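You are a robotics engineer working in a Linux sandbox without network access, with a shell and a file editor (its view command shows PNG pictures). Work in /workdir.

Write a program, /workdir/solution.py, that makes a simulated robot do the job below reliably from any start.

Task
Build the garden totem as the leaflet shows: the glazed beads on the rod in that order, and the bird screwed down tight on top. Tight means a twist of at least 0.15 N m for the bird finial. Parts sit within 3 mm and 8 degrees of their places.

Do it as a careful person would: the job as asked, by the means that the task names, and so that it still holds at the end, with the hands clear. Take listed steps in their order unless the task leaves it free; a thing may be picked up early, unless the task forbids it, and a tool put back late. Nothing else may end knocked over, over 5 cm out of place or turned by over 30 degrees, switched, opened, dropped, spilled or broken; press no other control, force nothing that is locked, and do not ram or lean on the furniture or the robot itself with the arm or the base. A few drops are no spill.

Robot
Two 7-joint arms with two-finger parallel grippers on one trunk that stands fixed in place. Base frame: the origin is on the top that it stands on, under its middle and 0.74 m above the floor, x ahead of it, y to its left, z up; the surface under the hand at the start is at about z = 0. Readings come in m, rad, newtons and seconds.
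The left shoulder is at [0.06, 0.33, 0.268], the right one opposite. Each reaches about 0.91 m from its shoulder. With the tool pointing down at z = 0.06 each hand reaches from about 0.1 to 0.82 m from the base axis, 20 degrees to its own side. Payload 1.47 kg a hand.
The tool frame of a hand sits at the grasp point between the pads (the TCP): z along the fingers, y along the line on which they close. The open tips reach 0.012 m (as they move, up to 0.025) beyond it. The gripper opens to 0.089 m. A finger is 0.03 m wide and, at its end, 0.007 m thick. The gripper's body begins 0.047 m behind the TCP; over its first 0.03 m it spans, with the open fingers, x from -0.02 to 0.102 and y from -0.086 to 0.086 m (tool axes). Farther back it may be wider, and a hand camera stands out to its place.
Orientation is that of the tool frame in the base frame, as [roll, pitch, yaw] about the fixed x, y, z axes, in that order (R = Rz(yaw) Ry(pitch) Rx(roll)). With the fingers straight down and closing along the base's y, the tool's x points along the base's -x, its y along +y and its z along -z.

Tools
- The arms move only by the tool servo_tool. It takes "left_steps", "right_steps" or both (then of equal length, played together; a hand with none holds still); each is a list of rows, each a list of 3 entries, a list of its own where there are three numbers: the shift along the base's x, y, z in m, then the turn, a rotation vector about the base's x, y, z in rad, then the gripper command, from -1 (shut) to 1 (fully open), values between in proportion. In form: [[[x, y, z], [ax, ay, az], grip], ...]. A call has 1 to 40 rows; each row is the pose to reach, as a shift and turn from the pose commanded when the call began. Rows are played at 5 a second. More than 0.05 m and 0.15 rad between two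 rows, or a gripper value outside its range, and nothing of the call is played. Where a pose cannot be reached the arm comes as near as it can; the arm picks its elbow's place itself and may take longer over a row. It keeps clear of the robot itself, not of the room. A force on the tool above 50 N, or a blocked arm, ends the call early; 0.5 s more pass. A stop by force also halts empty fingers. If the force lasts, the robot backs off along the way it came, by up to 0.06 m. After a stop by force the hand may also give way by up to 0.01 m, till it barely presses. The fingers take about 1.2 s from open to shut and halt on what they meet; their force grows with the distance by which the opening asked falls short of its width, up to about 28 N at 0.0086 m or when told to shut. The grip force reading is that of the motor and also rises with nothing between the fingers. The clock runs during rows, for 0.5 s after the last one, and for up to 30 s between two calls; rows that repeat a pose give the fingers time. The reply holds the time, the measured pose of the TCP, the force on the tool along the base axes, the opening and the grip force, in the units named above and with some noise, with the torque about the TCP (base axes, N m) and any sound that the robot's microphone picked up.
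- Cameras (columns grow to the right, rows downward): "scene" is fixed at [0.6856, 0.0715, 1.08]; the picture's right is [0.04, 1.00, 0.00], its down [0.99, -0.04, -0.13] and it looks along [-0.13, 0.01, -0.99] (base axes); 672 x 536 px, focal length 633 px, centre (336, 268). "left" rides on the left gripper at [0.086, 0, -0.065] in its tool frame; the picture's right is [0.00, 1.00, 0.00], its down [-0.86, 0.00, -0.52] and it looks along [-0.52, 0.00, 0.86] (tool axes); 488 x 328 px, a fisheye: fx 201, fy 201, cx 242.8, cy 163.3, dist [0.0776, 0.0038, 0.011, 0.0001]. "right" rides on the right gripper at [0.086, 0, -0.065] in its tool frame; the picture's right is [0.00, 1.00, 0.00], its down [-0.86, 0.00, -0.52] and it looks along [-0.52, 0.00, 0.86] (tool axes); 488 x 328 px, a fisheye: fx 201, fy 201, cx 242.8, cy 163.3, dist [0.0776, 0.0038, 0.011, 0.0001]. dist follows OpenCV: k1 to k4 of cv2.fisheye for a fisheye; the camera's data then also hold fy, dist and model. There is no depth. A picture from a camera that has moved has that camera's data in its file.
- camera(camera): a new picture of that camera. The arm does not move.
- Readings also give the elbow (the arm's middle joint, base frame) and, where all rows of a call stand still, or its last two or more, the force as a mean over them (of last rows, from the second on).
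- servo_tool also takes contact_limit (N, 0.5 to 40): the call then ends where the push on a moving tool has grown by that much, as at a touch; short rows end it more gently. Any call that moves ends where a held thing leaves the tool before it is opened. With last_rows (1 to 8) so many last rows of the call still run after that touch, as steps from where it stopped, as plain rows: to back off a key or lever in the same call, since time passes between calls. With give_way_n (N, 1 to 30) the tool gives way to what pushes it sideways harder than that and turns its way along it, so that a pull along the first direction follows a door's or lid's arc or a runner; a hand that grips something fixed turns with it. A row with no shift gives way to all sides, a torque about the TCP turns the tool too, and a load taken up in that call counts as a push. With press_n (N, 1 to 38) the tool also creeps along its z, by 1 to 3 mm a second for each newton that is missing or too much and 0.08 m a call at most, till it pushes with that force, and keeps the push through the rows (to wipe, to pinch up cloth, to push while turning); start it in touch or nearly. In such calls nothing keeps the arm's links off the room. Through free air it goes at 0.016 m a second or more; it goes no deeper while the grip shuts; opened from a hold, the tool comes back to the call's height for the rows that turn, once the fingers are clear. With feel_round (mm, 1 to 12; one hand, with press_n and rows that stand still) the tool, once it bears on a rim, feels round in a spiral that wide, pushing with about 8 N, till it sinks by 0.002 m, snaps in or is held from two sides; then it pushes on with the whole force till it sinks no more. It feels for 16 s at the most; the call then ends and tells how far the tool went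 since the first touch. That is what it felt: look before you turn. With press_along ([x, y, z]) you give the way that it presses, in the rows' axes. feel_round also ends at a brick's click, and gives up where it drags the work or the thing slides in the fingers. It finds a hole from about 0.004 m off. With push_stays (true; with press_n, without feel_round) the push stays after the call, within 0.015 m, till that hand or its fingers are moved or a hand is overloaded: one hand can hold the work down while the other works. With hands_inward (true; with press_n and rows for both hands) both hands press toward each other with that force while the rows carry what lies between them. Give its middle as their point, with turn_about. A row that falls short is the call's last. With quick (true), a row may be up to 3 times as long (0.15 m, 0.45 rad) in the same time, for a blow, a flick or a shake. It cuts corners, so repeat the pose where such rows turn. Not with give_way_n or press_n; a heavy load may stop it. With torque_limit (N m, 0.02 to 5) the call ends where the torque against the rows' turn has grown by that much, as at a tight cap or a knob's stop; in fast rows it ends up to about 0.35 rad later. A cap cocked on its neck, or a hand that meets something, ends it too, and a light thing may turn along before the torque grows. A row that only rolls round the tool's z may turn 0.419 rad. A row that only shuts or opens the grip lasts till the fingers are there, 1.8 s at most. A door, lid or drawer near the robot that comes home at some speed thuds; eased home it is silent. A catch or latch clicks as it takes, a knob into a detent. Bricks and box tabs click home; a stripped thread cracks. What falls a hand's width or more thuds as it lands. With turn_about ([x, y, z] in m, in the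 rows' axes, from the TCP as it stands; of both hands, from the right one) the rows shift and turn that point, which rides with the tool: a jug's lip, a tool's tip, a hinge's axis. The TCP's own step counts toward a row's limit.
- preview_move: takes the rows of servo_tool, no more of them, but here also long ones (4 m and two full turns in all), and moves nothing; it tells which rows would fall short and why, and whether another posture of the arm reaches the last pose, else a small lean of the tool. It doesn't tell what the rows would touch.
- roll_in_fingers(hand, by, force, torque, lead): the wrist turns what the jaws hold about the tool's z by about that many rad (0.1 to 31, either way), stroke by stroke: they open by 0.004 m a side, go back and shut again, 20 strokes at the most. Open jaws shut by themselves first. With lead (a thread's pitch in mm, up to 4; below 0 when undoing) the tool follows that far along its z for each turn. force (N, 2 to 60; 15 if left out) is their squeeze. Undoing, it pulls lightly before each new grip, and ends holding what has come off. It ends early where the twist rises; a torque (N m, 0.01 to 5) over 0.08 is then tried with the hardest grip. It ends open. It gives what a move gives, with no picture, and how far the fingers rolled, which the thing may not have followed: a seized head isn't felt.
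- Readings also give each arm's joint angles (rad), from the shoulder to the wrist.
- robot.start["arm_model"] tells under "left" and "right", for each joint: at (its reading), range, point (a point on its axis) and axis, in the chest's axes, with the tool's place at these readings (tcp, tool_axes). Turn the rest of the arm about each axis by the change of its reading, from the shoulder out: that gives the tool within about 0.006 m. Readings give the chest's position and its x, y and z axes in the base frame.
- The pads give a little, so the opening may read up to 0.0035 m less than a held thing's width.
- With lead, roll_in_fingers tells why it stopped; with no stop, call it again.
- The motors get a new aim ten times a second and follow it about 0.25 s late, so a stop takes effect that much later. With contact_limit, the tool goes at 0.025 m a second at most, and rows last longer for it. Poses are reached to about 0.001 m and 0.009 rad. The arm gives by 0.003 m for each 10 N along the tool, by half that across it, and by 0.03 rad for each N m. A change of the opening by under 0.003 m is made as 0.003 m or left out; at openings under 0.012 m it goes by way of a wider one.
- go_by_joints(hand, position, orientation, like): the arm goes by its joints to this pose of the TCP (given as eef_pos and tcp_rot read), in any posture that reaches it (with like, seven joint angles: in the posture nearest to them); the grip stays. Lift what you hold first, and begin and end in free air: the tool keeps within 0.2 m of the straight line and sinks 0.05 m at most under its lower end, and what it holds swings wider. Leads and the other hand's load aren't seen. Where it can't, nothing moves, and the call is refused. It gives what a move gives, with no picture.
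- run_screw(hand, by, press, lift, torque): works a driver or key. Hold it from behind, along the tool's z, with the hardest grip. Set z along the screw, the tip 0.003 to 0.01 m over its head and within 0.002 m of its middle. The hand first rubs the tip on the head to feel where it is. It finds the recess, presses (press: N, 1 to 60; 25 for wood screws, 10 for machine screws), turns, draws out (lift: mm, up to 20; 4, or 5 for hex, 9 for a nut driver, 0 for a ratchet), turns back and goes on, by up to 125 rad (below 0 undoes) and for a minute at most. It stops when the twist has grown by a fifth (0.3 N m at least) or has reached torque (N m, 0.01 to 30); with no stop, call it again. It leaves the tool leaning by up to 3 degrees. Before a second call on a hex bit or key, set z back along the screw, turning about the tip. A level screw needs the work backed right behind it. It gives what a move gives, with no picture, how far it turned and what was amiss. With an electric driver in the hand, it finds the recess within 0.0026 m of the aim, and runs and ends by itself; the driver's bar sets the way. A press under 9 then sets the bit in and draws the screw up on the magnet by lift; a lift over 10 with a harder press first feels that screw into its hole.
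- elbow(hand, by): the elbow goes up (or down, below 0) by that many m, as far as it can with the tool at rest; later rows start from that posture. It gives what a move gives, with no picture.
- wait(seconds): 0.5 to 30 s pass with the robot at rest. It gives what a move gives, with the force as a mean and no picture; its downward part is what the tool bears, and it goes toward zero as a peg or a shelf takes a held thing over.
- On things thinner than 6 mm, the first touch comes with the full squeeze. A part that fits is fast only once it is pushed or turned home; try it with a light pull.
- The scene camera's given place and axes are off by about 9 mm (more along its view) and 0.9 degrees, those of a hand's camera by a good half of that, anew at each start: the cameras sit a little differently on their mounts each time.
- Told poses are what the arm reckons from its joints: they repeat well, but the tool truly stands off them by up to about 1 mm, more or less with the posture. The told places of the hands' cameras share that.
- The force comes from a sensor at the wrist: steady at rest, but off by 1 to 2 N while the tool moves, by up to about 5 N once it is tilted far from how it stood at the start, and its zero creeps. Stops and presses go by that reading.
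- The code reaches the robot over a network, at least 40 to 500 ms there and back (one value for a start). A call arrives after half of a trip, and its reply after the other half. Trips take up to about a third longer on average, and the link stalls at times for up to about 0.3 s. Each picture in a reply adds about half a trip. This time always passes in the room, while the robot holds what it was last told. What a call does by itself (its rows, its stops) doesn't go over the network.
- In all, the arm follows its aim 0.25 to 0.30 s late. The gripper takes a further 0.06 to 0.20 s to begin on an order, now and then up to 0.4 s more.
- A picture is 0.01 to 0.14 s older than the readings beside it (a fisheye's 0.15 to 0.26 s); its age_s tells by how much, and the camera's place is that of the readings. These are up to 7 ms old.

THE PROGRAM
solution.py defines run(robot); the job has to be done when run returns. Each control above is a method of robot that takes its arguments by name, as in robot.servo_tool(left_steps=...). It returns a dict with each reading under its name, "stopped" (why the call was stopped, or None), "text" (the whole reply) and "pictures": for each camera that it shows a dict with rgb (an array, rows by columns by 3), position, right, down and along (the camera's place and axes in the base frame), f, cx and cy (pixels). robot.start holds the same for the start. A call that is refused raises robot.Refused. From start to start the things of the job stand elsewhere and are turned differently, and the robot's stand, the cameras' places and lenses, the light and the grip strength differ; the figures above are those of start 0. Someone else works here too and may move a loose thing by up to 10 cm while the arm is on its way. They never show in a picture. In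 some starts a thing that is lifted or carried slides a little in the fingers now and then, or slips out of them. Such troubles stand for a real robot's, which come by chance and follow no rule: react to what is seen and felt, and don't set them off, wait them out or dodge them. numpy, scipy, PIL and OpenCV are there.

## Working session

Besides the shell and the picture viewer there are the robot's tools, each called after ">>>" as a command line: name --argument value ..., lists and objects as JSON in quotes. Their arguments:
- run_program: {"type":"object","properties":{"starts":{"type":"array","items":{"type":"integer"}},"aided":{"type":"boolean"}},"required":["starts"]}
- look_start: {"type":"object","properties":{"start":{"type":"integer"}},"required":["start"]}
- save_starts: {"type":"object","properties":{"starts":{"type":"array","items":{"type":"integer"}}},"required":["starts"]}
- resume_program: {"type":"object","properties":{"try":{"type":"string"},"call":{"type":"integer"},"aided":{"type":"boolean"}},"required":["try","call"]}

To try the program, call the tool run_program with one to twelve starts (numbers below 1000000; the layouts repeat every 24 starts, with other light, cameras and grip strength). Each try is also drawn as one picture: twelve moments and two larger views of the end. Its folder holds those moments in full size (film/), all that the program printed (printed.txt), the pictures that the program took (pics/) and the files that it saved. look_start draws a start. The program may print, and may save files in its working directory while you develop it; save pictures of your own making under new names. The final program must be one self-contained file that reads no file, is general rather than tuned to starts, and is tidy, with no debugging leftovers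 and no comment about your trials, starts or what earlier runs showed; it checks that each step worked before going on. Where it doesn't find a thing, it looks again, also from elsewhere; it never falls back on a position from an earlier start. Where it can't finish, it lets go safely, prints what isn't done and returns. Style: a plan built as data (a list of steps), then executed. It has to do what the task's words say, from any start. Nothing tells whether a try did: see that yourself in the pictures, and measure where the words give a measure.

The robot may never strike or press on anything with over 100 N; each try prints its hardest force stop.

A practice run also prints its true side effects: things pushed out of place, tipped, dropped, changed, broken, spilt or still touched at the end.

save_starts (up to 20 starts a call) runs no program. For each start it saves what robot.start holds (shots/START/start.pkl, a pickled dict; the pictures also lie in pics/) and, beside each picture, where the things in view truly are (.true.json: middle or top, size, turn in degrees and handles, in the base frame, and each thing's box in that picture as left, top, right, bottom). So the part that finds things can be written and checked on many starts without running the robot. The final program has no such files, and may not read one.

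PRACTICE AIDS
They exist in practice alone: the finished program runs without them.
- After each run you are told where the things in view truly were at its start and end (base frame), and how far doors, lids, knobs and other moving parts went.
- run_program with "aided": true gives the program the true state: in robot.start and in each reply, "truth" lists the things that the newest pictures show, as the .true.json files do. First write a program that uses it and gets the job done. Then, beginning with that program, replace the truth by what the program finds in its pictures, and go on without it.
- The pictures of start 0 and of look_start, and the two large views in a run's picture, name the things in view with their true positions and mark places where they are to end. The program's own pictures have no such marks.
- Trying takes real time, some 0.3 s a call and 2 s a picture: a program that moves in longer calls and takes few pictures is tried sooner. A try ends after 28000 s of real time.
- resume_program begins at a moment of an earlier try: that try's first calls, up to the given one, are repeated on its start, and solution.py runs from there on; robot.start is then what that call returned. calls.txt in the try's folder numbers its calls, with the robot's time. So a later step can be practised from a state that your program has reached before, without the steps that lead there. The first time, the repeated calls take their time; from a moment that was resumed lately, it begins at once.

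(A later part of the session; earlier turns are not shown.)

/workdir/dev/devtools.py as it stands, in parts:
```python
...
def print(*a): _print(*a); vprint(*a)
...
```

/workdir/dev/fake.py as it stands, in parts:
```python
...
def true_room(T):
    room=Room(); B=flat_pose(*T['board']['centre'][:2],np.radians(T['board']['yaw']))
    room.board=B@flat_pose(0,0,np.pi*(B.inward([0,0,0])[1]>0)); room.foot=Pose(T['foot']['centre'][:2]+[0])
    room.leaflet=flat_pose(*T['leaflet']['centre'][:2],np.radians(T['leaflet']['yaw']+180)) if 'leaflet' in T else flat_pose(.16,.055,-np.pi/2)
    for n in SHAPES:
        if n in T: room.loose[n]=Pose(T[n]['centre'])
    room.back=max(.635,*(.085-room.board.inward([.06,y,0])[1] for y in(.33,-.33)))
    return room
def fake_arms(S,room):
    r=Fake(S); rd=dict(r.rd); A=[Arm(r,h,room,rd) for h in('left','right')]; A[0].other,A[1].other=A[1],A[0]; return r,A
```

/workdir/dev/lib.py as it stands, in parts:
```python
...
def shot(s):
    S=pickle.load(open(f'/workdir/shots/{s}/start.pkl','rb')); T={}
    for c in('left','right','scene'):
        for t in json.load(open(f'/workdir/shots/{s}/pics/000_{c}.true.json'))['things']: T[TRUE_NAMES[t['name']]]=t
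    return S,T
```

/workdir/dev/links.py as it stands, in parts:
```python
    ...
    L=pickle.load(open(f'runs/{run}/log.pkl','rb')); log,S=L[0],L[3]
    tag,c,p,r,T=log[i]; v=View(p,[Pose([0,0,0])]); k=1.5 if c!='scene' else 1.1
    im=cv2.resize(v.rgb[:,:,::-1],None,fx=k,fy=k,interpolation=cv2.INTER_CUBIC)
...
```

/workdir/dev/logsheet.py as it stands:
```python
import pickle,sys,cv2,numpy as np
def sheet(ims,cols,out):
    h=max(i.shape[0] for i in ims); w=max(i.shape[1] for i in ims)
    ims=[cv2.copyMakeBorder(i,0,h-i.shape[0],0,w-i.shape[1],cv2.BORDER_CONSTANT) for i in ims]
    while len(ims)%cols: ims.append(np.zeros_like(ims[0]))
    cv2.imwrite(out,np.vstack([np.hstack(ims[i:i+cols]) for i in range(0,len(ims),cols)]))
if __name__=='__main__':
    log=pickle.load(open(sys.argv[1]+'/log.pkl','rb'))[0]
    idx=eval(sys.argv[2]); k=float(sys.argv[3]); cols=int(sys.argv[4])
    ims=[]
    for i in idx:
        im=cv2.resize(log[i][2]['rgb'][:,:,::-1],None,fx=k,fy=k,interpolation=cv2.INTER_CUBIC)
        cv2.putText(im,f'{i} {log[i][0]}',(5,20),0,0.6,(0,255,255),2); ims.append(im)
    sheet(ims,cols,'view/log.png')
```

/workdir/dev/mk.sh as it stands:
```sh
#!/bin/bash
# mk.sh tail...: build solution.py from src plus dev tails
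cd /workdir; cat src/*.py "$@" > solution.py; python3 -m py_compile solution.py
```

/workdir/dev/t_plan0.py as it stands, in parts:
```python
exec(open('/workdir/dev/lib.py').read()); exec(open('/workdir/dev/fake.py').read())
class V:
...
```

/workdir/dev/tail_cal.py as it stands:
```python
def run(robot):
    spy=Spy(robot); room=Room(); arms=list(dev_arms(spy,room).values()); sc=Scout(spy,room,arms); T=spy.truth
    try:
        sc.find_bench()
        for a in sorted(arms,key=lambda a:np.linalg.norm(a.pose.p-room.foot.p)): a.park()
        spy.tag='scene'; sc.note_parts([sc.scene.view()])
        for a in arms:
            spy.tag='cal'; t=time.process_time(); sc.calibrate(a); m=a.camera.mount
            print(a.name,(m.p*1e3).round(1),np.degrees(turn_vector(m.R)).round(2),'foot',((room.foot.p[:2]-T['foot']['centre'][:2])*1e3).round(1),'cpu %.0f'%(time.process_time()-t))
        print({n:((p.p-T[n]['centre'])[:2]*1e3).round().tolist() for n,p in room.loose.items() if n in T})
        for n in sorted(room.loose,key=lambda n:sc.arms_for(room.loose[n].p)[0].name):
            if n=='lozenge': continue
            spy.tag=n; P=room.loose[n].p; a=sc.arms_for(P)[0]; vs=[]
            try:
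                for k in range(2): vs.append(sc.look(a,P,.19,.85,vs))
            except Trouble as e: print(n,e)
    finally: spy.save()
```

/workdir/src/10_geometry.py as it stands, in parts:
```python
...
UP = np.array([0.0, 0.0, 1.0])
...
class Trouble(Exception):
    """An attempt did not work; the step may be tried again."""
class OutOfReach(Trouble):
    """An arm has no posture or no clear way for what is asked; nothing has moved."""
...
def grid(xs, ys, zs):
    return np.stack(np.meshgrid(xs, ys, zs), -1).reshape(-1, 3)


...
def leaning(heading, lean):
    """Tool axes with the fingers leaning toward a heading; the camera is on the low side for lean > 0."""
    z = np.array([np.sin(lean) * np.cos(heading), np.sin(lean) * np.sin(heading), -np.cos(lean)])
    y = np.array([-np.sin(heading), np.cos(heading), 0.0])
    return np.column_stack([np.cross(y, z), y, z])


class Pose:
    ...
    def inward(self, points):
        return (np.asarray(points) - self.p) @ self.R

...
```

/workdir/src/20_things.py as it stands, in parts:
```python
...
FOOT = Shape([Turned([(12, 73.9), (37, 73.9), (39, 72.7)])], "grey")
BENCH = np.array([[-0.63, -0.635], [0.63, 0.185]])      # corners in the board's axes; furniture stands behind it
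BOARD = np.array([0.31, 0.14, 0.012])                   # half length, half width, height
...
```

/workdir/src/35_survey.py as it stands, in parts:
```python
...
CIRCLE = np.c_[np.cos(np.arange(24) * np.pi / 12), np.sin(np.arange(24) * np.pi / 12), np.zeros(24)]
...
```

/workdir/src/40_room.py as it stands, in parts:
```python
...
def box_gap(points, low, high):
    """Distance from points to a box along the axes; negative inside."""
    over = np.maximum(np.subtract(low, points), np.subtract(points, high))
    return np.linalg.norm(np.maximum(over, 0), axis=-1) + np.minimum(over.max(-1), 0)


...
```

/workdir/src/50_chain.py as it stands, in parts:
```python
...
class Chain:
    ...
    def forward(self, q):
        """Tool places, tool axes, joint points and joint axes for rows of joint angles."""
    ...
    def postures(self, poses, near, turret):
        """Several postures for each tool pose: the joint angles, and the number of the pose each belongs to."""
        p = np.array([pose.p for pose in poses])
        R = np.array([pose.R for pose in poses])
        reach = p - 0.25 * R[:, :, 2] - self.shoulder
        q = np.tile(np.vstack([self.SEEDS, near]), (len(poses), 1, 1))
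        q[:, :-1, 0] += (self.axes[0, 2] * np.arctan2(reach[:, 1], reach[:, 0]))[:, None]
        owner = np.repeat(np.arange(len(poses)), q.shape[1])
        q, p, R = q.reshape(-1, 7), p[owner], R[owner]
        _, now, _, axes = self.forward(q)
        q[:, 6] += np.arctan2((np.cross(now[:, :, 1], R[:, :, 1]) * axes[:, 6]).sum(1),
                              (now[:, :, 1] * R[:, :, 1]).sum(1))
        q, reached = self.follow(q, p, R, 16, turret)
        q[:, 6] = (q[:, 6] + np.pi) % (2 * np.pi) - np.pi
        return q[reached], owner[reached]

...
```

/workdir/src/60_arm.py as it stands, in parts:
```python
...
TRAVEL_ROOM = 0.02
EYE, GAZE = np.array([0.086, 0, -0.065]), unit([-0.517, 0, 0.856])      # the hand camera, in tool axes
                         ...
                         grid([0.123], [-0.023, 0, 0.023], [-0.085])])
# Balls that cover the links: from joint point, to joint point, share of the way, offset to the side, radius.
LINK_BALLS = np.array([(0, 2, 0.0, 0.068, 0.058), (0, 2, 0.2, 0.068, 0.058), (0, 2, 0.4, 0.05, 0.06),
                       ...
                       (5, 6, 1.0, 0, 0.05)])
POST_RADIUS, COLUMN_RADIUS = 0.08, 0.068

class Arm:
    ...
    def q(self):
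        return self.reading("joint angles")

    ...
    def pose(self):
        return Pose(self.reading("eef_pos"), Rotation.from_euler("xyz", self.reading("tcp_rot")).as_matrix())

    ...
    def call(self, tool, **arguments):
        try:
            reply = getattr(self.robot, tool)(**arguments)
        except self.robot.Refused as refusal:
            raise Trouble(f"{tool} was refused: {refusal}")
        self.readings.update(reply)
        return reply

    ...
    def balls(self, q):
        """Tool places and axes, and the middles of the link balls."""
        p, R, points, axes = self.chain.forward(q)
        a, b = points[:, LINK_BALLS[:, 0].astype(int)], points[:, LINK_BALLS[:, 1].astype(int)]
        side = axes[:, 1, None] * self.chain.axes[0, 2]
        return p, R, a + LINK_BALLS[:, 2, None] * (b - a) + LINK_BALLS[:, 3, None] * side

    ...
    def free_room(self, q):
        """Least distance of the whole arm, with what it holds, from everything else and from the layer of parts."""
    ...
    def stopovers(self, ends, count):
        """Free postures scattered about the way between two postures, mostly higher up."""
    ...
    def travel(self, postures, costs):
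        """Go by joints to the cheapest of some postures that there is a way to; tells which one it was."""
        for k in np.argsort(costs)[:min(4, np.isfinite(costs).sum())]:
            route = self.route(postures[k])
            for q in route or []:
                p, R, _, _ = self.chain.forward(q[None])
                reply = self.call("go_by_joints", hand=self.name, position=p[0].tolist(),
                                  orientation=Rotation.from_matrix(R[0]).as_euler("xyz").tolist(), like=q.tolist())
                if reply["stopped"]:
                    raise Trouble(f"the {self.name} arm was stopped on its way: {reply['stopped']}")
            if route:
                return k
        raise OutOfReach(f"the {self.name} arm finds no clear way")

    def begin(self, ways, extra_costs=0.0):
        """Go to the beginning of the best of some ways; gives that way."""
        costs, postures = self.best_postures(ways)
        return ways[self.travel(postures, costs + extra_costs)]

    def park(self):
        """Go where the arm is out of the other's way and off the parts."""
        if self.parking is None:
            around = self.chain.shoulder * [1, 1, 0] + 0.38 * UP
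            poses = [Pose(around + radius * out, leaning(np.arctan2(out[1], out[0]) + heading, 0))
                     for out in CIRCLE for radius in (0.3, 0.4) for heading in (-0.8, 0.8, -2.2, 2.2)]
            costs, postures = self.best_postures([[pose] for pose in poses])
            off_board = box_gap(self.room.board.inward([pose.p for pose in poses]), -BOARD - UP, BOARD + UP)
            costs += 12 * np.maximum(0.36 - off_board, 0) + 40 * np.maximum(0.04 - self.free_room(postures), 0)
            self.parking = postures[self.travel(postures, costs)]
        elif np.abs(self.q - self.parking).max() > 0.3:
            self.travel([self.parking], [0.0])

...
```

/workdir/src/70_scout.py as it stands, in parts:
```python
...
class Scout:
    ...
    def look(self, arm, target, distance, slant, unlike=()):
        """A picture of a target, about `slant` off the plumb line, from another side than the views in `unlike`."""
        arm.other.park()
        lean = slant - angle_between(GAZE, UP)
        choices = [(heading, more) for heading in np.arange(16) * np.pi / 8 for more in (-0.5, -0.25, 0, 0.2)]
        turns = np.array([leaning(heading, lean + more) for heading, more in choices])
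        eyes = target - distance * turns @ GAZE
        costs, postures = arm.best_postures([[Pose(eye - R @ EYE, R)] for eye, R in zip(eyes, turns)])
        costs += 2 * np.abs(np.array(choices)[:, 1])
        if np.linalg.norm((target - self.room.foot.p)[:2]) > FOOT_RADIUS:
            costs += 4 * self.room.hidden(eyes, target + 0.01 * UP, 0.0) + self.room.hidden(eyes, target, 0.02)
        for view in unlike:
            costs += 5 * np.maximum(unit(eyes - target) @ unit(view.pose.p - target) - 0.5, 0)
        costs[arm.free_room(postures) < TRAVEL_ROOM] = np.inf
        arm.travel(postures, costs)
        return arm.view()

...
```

View /workdir/runs/012_start20/film.png

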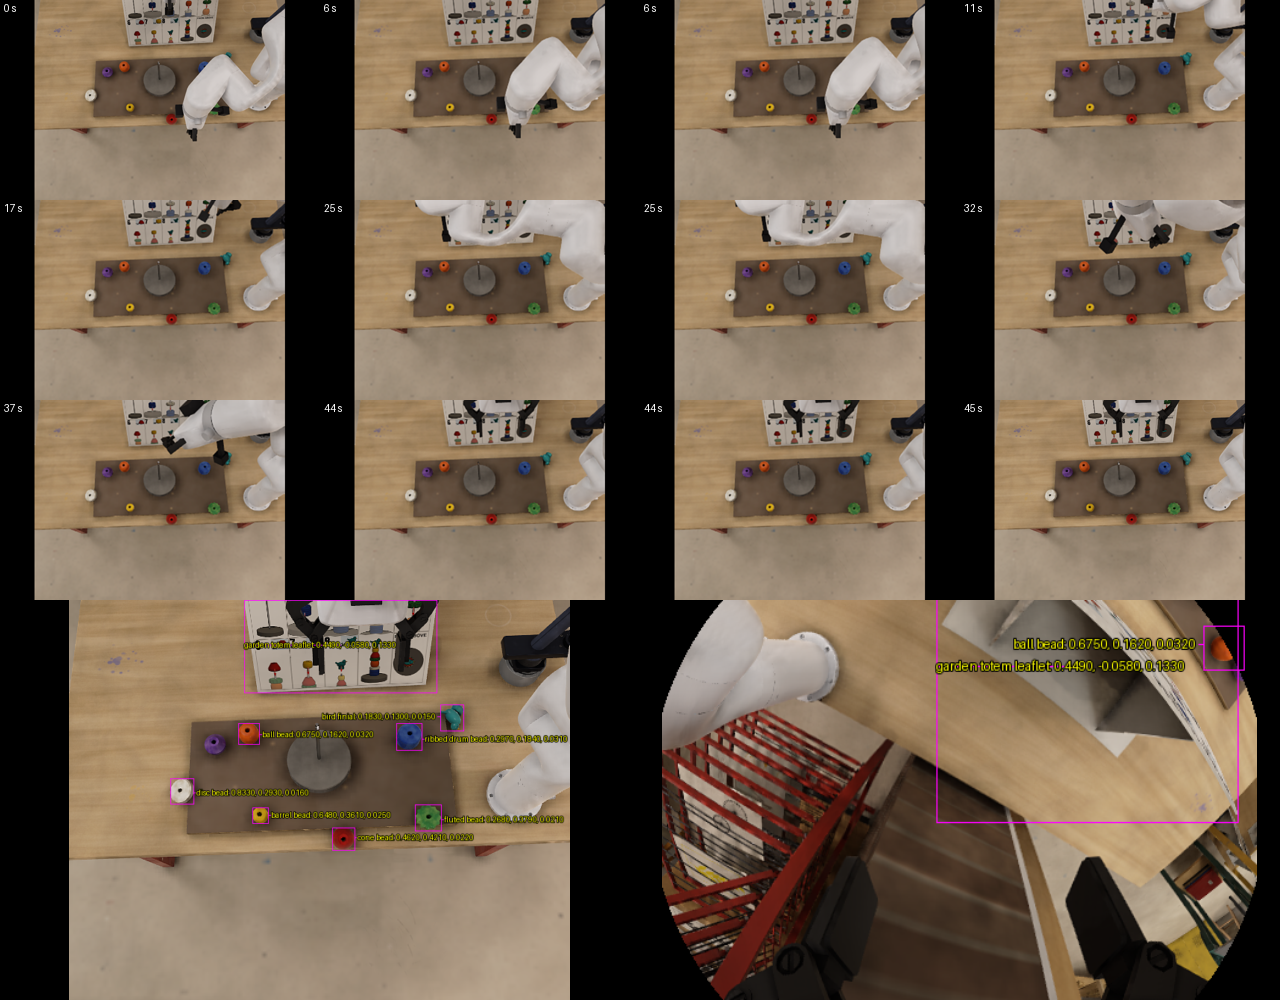

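```bash
cd /workdir && sed -i 's/View(p,\[Pose(\[0,0,0\])\])/View(p,cam())/' dev/links.py && python3 - <<'EOF'
exec(open('/workdir/dev/lib.py').read())
# list pictures in which an elbow is well in view
for run in sorted(os.listdir('runs')):
    if not os.path.exists(f'runs/{run}/log.pkl'): continue
    L=pickle.load(open(f'runs/{run}/log.pkl','rb'))
    for i,(tag,c,p,r,T) in enumerate(L[0]):
        v=None
        for h in('left','right'):
            e=np.array(r[h+'_elbow'])
            d=np.linalg.norm(e-p['position'])
            if (e-p['position'])@p['along']/d>(.9 if c=='scene' else .72) and d<.9: print((run,i),c,h,round(d,2),end='; ')
EOF
```

```text
Traceback (most recent call last):
  File "<stdin>", line 6, in <module>
ValueError: not enough values to unpack (expected 5, got 4)
```

```bash
cd /workdir && python3 - <<'EOF'
exec(open('/workdir/dev/lib.py').read())
for run in sorted(os.listdir('runs'))[2:]:
    if not os.path.exists(f'runs/{run}/log.pkl'): continue
    L=pickle.load(open(f'runs/{run}/log.pkl','rb'))
    for i,(tag,c,p,r,T) in enumerate(L[0]):
        for h in('left','right'):
            e=np.array(r[h+'_elbow'])
            d=np.linalg.norm(e-p['position'])
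            if (e-p['position'])@p['along']/d>(.85 if c=='scene' else .66) and d<.9: print((run,i),c,h,round(d,2),end='; ')
EOF
```

```text
('005_start1', 26) left right 0.88; ('006_start1', 7) left right 0.84; ('006_start1', 8) left right 0.85; ('006_start1', 9) left right 0.86; ('007_start1', 10) right left 0.7; ('007_start1', 11) left right 0.74; ('007_start1', 12) right left 0.66; ('007_start1', 13) left right 0.71; ('007_start1', 14) right left 0.69; ('007_start1', 15) left right 0.74; ('012_start18', 3) left left 0.38; ('012_start18', 5) left right 0.61; ('012_start18', 8) left left 0.35; ('012_start18', 9) left right 0.79; ('012_start20', 3) left right 0.65; ('012_start20', 9) left right 0.84; ('012_start20', 10) left right 0.82; ('012_start8', 4) right left 0.72; ('012_start8', 5) right left 0.74; 
```

```bash
cd /workdir && python3 dev/links.py "[('007_start1',12),('007_start1',13),('012_start18',3),('012_start18',5),('012_start20',3),('012_start8',4)]" 1 1 >/dev/null; python3 - <<'EOF'
import cv2
im=cv2.imread('/workdir/view/log.png'); cv2.imwrite('/workdir/view/log.png',cv2.resize(im,None,fx=.8,fy=.8,interpolation=cv2.INTER_AREA))
EOF
```

```text
(no output)
```

View /workdir/view/log.png

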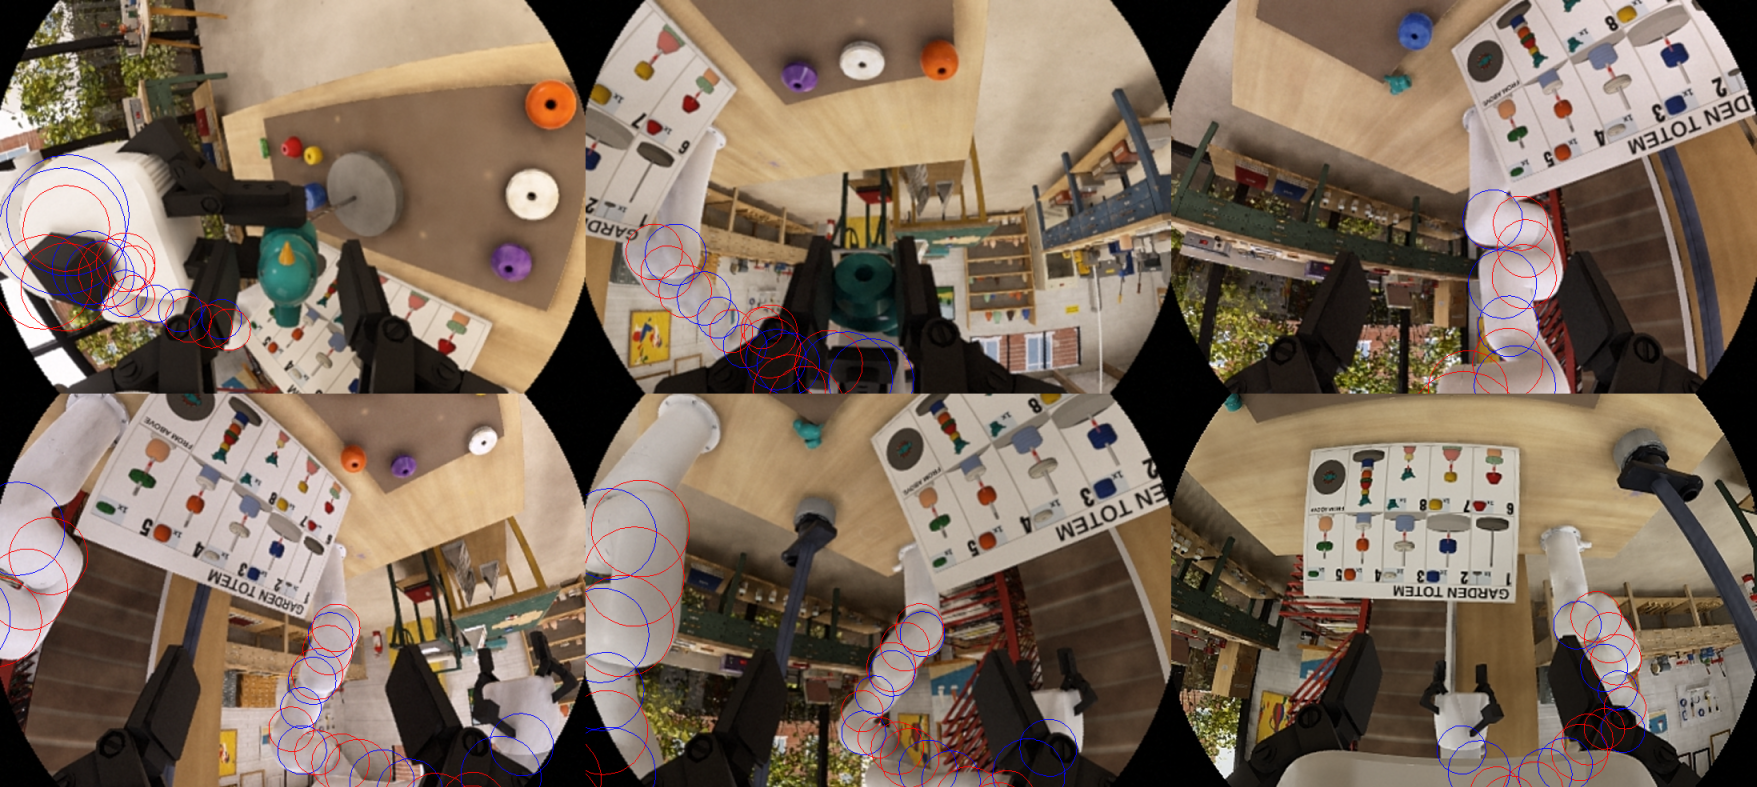

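```bash
cd /workdir && python3 - <<'EOF'
p='/workdir/src/60_arm.py'; s=open(p).read()
a=s.index("# Balls that cover the links"); b=s.index("POST_RADIUS,")
s=s[:a]+'''# Balls that cover the links: from joint point, to joint point, share of the way, offset along the link's hinge, radius.
LINK_BALLS = np.array([(0, 2, 0.0, 0.068, 0.058), (0, 2, 0.2, 0.068, 0.058), (0, 2, 0.4, 0.05, 0.06),
                       (0, 2, 0.45, 0, 0.06), (0, 2, 0.75, 0, 0.06), (3, 4, 0.0, 0.04, 0.062), (3, 4, 0.0, -0.04, 0.062),
                       (3, 4, 0.25, 0, 0.09), (3, 4, 0.5, 0, 0.085), (3, 4, 0.75, 0, 0.09), (3, 4, 1.0, 0, 0.085),
                       (5, 6, 0.5, 0, 0.07), (5, 6, 1.0, 0, 0.05)])
'''+s[b:]
s=s.replace('''        a, b = points[:, LINK_BALLS[:, 0].astype(int)], points[:, LINK_BALLS[:, 1].astype(int)]
        side = axes[:, 1, None] * self.chain.axes[0, 2]
''','''        first, last = LINK_BALLS[:, :2].astype(int).T
        a, b, side = points[:, first], points[:, last], axes[:, np.maximum(first, 1)] * self.chain.axes[0, 2]
''')
s=s.replace('''            off_board = box_gap(self.room.board.inward([pose.p for pose in poses]), -BOARD - UP, BOARD + UP)
            costs += 12 * np.maximum(0.36 - off_board, 0) + 40 * np.maximum(0.04 - self.free_room(postures), 0)
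''','''            places = self.room.board.inward([pose.p for pose in poses])
            costs += 25 * np.maximum(0.33 - box_gap(places, -BOARD - UP, BOARD + UP), 0)
            costs[(self.free_room(postures) < TRAVEL_ROOM) | (places[:, 1] < 0.16 - self.room.back)] = np.inf
''')
open(p,'w').write(s)
p='/workdir/src/20_things.py'; s=open(p).read()
s=s.replace("[[-0.63, -0.635]","[[-0.63, -0.645]")
open(p,'w').write(s)
p='/workdir/dev/fake.py'; s=open(p).read()
s=s.replace("max(.635","max(.645")
open(p,'w').write(s)
EOF
python3 dev/t_plan0.py "[0,5,7,8,13,20,26]"
```

```text
0 park [array([ 0.1 , -0.29]), array([ 0.65, -0.11])] [array([1.77, 3.  ]), array([-3.,  3.])] 2
    22/31 -157/45 -22/17 90/63 -157/51 | -67/31 -135/57 112/17 22/51 -67/51 | dru 94 dis 64 bal 64 flu 64 con 64 bar 87 loz 64 bir 64 legs 51 t 3
5 park [array([-0.64, -0.05]), array([ 0.61, -0.29])] [array([0.79, 3.  ]), array([0.95, 3.  ])] 2
    -180/31 67/45 -67/17 157/51 67/51 | -180/31 67/45 -45/28 -90/63 157/51 | dru 87 dis 64 bal 64 flu 64 con 94 bar 64 loz 64 bir 64 legs 43 t 2
7 park [array([ 0.15, -0.29]), array([ 0.62, -0.05])] [array([0.85, 3.  ]), array([0.64, 3.  ])] 2
    22/31 -135/45 157/28 -67/51 67/51 | -67/42 -90/57 90/2 -45/63 -90/51 | dru 94 dis 64 bal 49 flu 97 con 64 bar 87 loz 64 bir 64 legs 43 t 1
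8 park [array([ 0.09, -0.46]), array([0.18, 0.47])] [array([-1.93,  1.93]), array([-3.,  3.])] 3
    157/31 22/45 -90/17 90/63 -180/51 | -134/31 -22/45 90/28 135/63 67/51 | dru 94 dis 77 bal 64 flu 94 con 97 bar 54 loz 64 bir 77 legs 43 t 2
13 park [array([-0.2 ,  0.47]), array([-0.11, -0.46])] [array([-3.,  3.]), array([-1.93,  1.93])] 2
    135/31 22/45 -89/28 -134/63 -67/51 | -157/31 -44/45 157/28 -112/63 -44/40 | dru 54 dis 77 bal 64 flu 64 con 64 bar 97 loz 87 bir 64 legs 42 t 2
20 park [array([-0.45,  0.48]), array([-0.16, -0.51])] [array([-3.,  3.]), array([-1.57,  1.57])] 3
    134/31 22/45 -90/28 -134/63 -67/51 | -157/31 -67/57 44/2 180/63 -67/51 | dru 64 dis 70 bal 87 flu 70 con 64 bar 94 loz 87 bir 64 legs 49 t 2
26 park [array([-0.3 ,  0.47]), array([-0.21, -0.46])] [array([-3.,  3.]), array([-1.93,  1.93])] 3
    135/31 22/45 -89/28 -157/63 -67/40 | -157/31 -67/57 45/2 157/63 -67/51 | dru 64 dis 77 bal 94 flu 64 con 64 barrel FAIL0 bir 64 legs 40 t 1
```

```bash
cd /workdir && python3 - <<'EOF'
p='/workdir/src/50_chain.py'; s=open(p).read()
s=s.replace('''        owner = np.repeat(''','''        q[..., 2] += q[..., 0] - np.clip(q[..., 0], *turret)
        q[..., 0] = np.clip(q[..., 0], turret[0] + 0.05, turret[1] - 0.05)
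        owner = np.repeat(''')
open(p,'w').write(s)
p='/workdir/src/60_arm.py'; s=open(p).read()
s=s.replace('''            costs[(self.free_room''','''            costs += 25 * np.maximum(0.5 - np.linalg.norm(places[:, :2], axis=1), 0)
            costs[(self.free_room''')
open(p,'w').write(s)
p='/workdir/src/70_scout.py'; s=open(p).read()
s=s.replace('''        choices = [(heading, more) for heading in np.arange(16) * np.pi / 8 for more in (-0.5, -0.25, 0, 0.2)]
        turns = np.array([leaning(heading, lean + more) for heading, more in choices])
        eyes = target - distance * turns @ GAZE
''','''        headings, steeper, farther = grid(np.arange(16) * np.pi / 8, [-0.5, -0.25, 0, 0.25], [0, 0.4]).T
        turns = np.array([leaning(heading, lean + more) for heading, more in zip(headings, steeper)])
        eyes = target - distance * (1 + farther[:, None]) * (turns @ GAZE)
''')
s=s.replace("costs += 2 * np.abs(np.array(choices)[:, 1])","costs += 2 * np.abs(steeper) + 3 * farther")
open(p,'w').write(s)
EOF
python3 - <<'EOF'
import pickle
print(pickle.load(open('/workdir/runs/011_start0/log.pkl','rb'))[1]['leaflet'])
EOF
python3 dev/t_plan0.py "[0,5,7,10,8,20,26]"
```

```text
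{'name': 'garden totem leaflet', 'centre': [0.165, 0.035, 0.133], 'size': [0.42, 0.193, 0.265], 'yaw': 91.0, 'tilt': 0, 'foot_top_z': [0.0, 0.265]}
0 park [array([-0.49, -0.05]), array([ 0.65, -0.11])] [array([1.77, 3.  ]), array([-3.,  3.])] 3
    -134/31 44/45 112/31 135/51 -134/40 | -180/31 -22/45 89/31 -90/65 -22/40 | dru 97 dis 64 bal 64 flu 64 con 64 bar 97 loz 64 bir 64 legs 49 t 4
5 park [array([-0.64, -0.05]), array([ 0.61, -0.29])] [array([0.79, 3.  ]), array([0.95, 3.  ])] 4
    -180/31 67/45 -67/17 135/65 67/54 | 90/31 -45/45 -157/31 134/65 45/40 | dru 87 dis 94 bal 64 flu 64 con 97 bar 64 loz 64 bir 64 legs 48 t 4
7 park [array([-0.53, -0.47]), array([ 0.7 , -0.11])] [array([0.85, 3.  ]), array([0.64, 3.  ])] 5
    45/31 -90/45 179/31 89/65 0/40 | 180/31 -44/45 67/17 -112/65 -44/40 | dru 94 dis 77 bal 94 flu 94 con 64 bar 64 loz 64 bir 64 legs 55 t 3
10 park [array([-0.63, -0.29]), array([ 0.7 , -0.11])] [array([1.26, 3.  ]), array([0.64, 3.  ])] 4
    -134/31 67/45 -67/17 157/51 44/54 | 179/31 -67/45 67/17 -134/65 -67/54 | dru 97 dis 77 bal 64 flu 64 con 64 bar 77 loz 64 bir 64 legs 50 t 3
TROUBLE the left arm finds no clear way
     legs 1 t 2
20 park [array([-0.45,  0.48]), array([-0.16, -0.51])] [array([-3.,  3.]), array([-1.57,  1.57])] 3
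    134/31 22/45 -90/31 -157/65 -67/40 | -157/31 -67/45 22/2 180/65 -67/54 | dru 64 dis 49 bal 97 flu 56 con 64 bar 64 loz 94 bir 64 legs 52 t 3
TROUBLE the right arm finds no clear way
     legs 0 t 2
```

```bash
cd /workdir && cat > /tmp/d.py <<'EOF'
exec(open('/workdir/dev/lib.py').read()); exec(open('/workdir/dev/fake.py').read())
for s,k in((8,0),(26,1)):
    S,T=shot(s); room=true_room(T); r,A=fake_arms(S,room); a=A[k]
    orig=a.route
    def route(goal):
        ends=np.array([a.q,goal]); R=orig(goal); print(s,a.q,goal,room.board.inward(a.chain.forward(ends)[0]).ravel(),a.free_room(ends)*1e3,len(a.stopovers(ends,100)),R is not None); return R
    a.route=route
    try: A[1-k].park() if s==8 else 0; a.park()
    except Trouble as e: print(e)
EOF
python3 /tmp/d.py
```

```text
8 [ 0.77 -0.27  0.07  1.91  0.02  1.5  -2.3 ] [ 0.96  0.5   2.23  1.85 -0.39  1.61 -1.98] [ 0.12 -0.24  0.37  0.77 -0.43  0.38] [ 5.85 65.57] 24 False
8 [ 0.77 -0.27  0.07  1.91  0.02  1.5  -2.3 ] [ 0.73  0.78  2.56  2.1  -0.4   1.71 -1.86] [ 0.12 -0.24  0.37  0.67 -0.46  0.38] [ 5.85 68.72] 26 False
8 [ 0.77 -0.27  0.07  1.91  0.02  1.5  -2.3 ] [ 0.96  0.5   2.23  1.85 -0.39  1.61 -0.58] [ 0.12 -0.24  0.37  0.77 -0.43  0.38] [ 5.85 65.56] 32 False
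8 [ 0.77 -0.27  0.07  1.91  0.02  1.5  -2.3 ] [ 0.73  0.78  2.56  2.1  -0.4   1.71 -0.46] [ 0.12 -0.24  0.37  0.67 -0.46  0.38] [ 5.85 68.69] 22 False
the left arm finds no clear way
26 [ 0.75  0.03  0.07  1.69 -0.    1.42 -2.31] [ 0.96  0.5   2.23  1.85 -0.39  1.61 -1.98] [-0.17 -0.18  0.34 -0.89 -0.43  0.38] [53.06 65.78] 38 False
26 [ 0.75  0.03  0.07  1.69 -0.    1.42 -2.31] [ 0.73  0.78  2.56  2.1  -0.4   1.72 -1.86] [-0.17 -0.18  0.34 -0.79 -0.46  0.38] [53.06 68.9 ] 32 False
26 [ 0.75  0.03  0.07  1.69 -0.    1.42 -2.31] [ 0.96  0.5   2.23  1.85 -0.39  1.61 -0.58] [-0.17 -0.18  0.34 -0.89 -0.43  0.38] [53.06 65.75] 40 False
26 [ 0.75  0.03  0.07  1.69 -0.    1.42 -2.31] [ 0.73  0.78  2.56  2.1  -0.4   1.72 -0.46] [-0.17 -0.18  0.34 -0.79 -0.46  0.38] [53.06 68.85] 32 False
the right arm finds no clear way
```

```bash
cd /workdir && python3 - <<'EOF'
p='/workdir/src/60_arm.py'; s=open(p).read()
a=s.index("        for k in np.argsort(costs)[:min(4"); b=s.index("    def begin(")
s=s[:a]+'''        costs, route = np.array(costs, float), None
        for _ in range(4):
            if route is None and np.isfinite(costs).any():
                k = int(np.argmin(costs))
                route = self.route(postures[k])
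                costs += 3 * (np.linalg.norm((postures - postures[k])[:, :6], axis=1) < 1.2)
                costs[k] = np.inf
        if route is None:
            raise OutOfReach(f"the {self.name} arm finds no clear way")
        for q in route:
            p, R, _, _ = self.chain.forward(q[None])
            reply = self.call("go_by_joints", hand=self.name, position=p[0].tolist(),
                              orientation=Rotation.from_matrix(R[0]).as_euler("xyz").tolist(), like=q.tolist())
            if reply["stopped"]:
                raise Trouble(f"the {self.name} arm was stopped on its way: {reply['stopped']}")
        return k

'''+s[b:]
s=s.replace("for out in CIRCLE for radius in","for out in CIRCLE[CIRCLE[:, 0] > -0.1] for radius in")
s=s.replace("self.travel([self.parking], [0.0])","self.travel(self.parking[None], [0.0])")
open(p,'w').write(s)
EOF
python3 dev/t_plan0.py "[0,1,3,4,5,6,7,8,9,10,11,12,13,14,15,16,17,18,19,20,21,22,23,26]" | cut -c1-210 | grep -v "^    .*bir [0-9]* legs" ; dev/mk.sh dev/devtools.py dev/tail_cal.py
```

```text
0 park [array([-0.49, -0.05]), array([ 0.65, -0.11])] [array([1.77, 3.  ]), array([-3.,  3.])] 3
1 park [array([-0.73, -0.29]), array([ 0.6 , -0.11])] [array([0.33, 3.  ]), array([1.46, 3.  ])] 4
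3 park [array([-0.3 ,  0.47]), array([-0.21, -0.46])] [array([-3.,  3.]), array([-1.93,  1.93])] 2
4 park [array([-0.73, -0.29]), array([ 0.67, -0.19])] [array([0.33, 3.  ]), array([1.46, 3.  ])] 5
5 park [array([-0.64, -0.05]), array([ 0.61, -0.29])] [array([0.79, 3.  ]), array([0.95, 3.  ])] 4
6 park [array([-0.69, -0.2 ]), array([ 0.67, -0.19])] [array([0.85, 3.  ]), array([1., 3.])] 4
7 park [array([ 0.15, -0.29]), array([ 0.7 , -0.11])] [array([0.85, 3.  ]), array([0.64, 3.  ])] 3
8 park [array([ 0.09, -0.46]), array([0.18, 0.47])] [array([-1.93,  1.93]), array([-3.,  3.])] 3
9 park [array([-0.3 ,  0.47]), array([-0.21, -0.46])] [array([-3.,  3.]), array([-1.93,  1.93])] 2
10 park [array([-0.63, -0.29]), array([ 0.7 , -0.11])] [array([1.26, 3.  ]), array([0.64, 3.  ])] 4
11 park [array([-0.63, -0.29]), array([ 0.7 , -0.11])] [array([0.85, 3.  ]), array([0.69, 3.  ])] 4
12 park [array([-0.3 ,  0.47]), array([-0.21, -0.46])] [array([-3.,  3.]), array([-1.93,  1.93])] 3
13 park [array([-0.2 ,  0.47]), array([-0.11, -0.46])] [array([-3.,  3.]), array([-1.93,  1.93])] 2
14 park [array([ 0.09, -0.46]), array([0.18, 0.47])] [array([-1.93,  1.93]), array([-3.,  3.])] 3
15 park [array([-0.3 ,  0.47]), array([-0.21, -0.46])] [array([-3.,  3.]), array([-1.93,  1.93])] 2
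16 park [array([-0.69, -0.2 ]), array([ 0.67, -0.19])] [array([0.69, 3.  ]), array([0.69, 3.  ])] 4
17 park [array([-0.69, -0.19]), array([ 0.71, -0.29])] [array([1.26, 3.  ]), array([0.49, 3.  ])] 4
18 park [array([-0.63, -0.29]), array([ 0.81, -0.29])] [array([1.46, 3.  ]), array([-3.  , -0.64])] 3
19 park [array([-0.3 ,  0.47]), array([-0.21, -0.46])] [array([-3.,  3.]), array([-1.93,  1.93])] 2
20 park [array([-0.45,  0.48]), array([-0.16, -0.51])] [array([-3.,  3.]), array([-1.57,  1.57])] 3
21 park [array([-0.63, -0.29]), array([ 0.7 , -0.11])] [array([1.2, 3. ]), array([0.43, 3.  ])] 3
22 park [array([-0.63, -0.29]), array([ 0.77, -0.19])] [array([1.05, 3.  ]), array([0.85, 3.  ])] 3
23 park [array([-0.69, -0.2 ]), array([ 0.67, -0.2 ])] [array([0.69, 3.  ]), array([1.15, 3.  ])] 4
26 park [array([-0.3 ,  0.47]), array([-0.21, -0.46])] [array([-3.,  3.]), array([-1.93,  1.93])] 3
```

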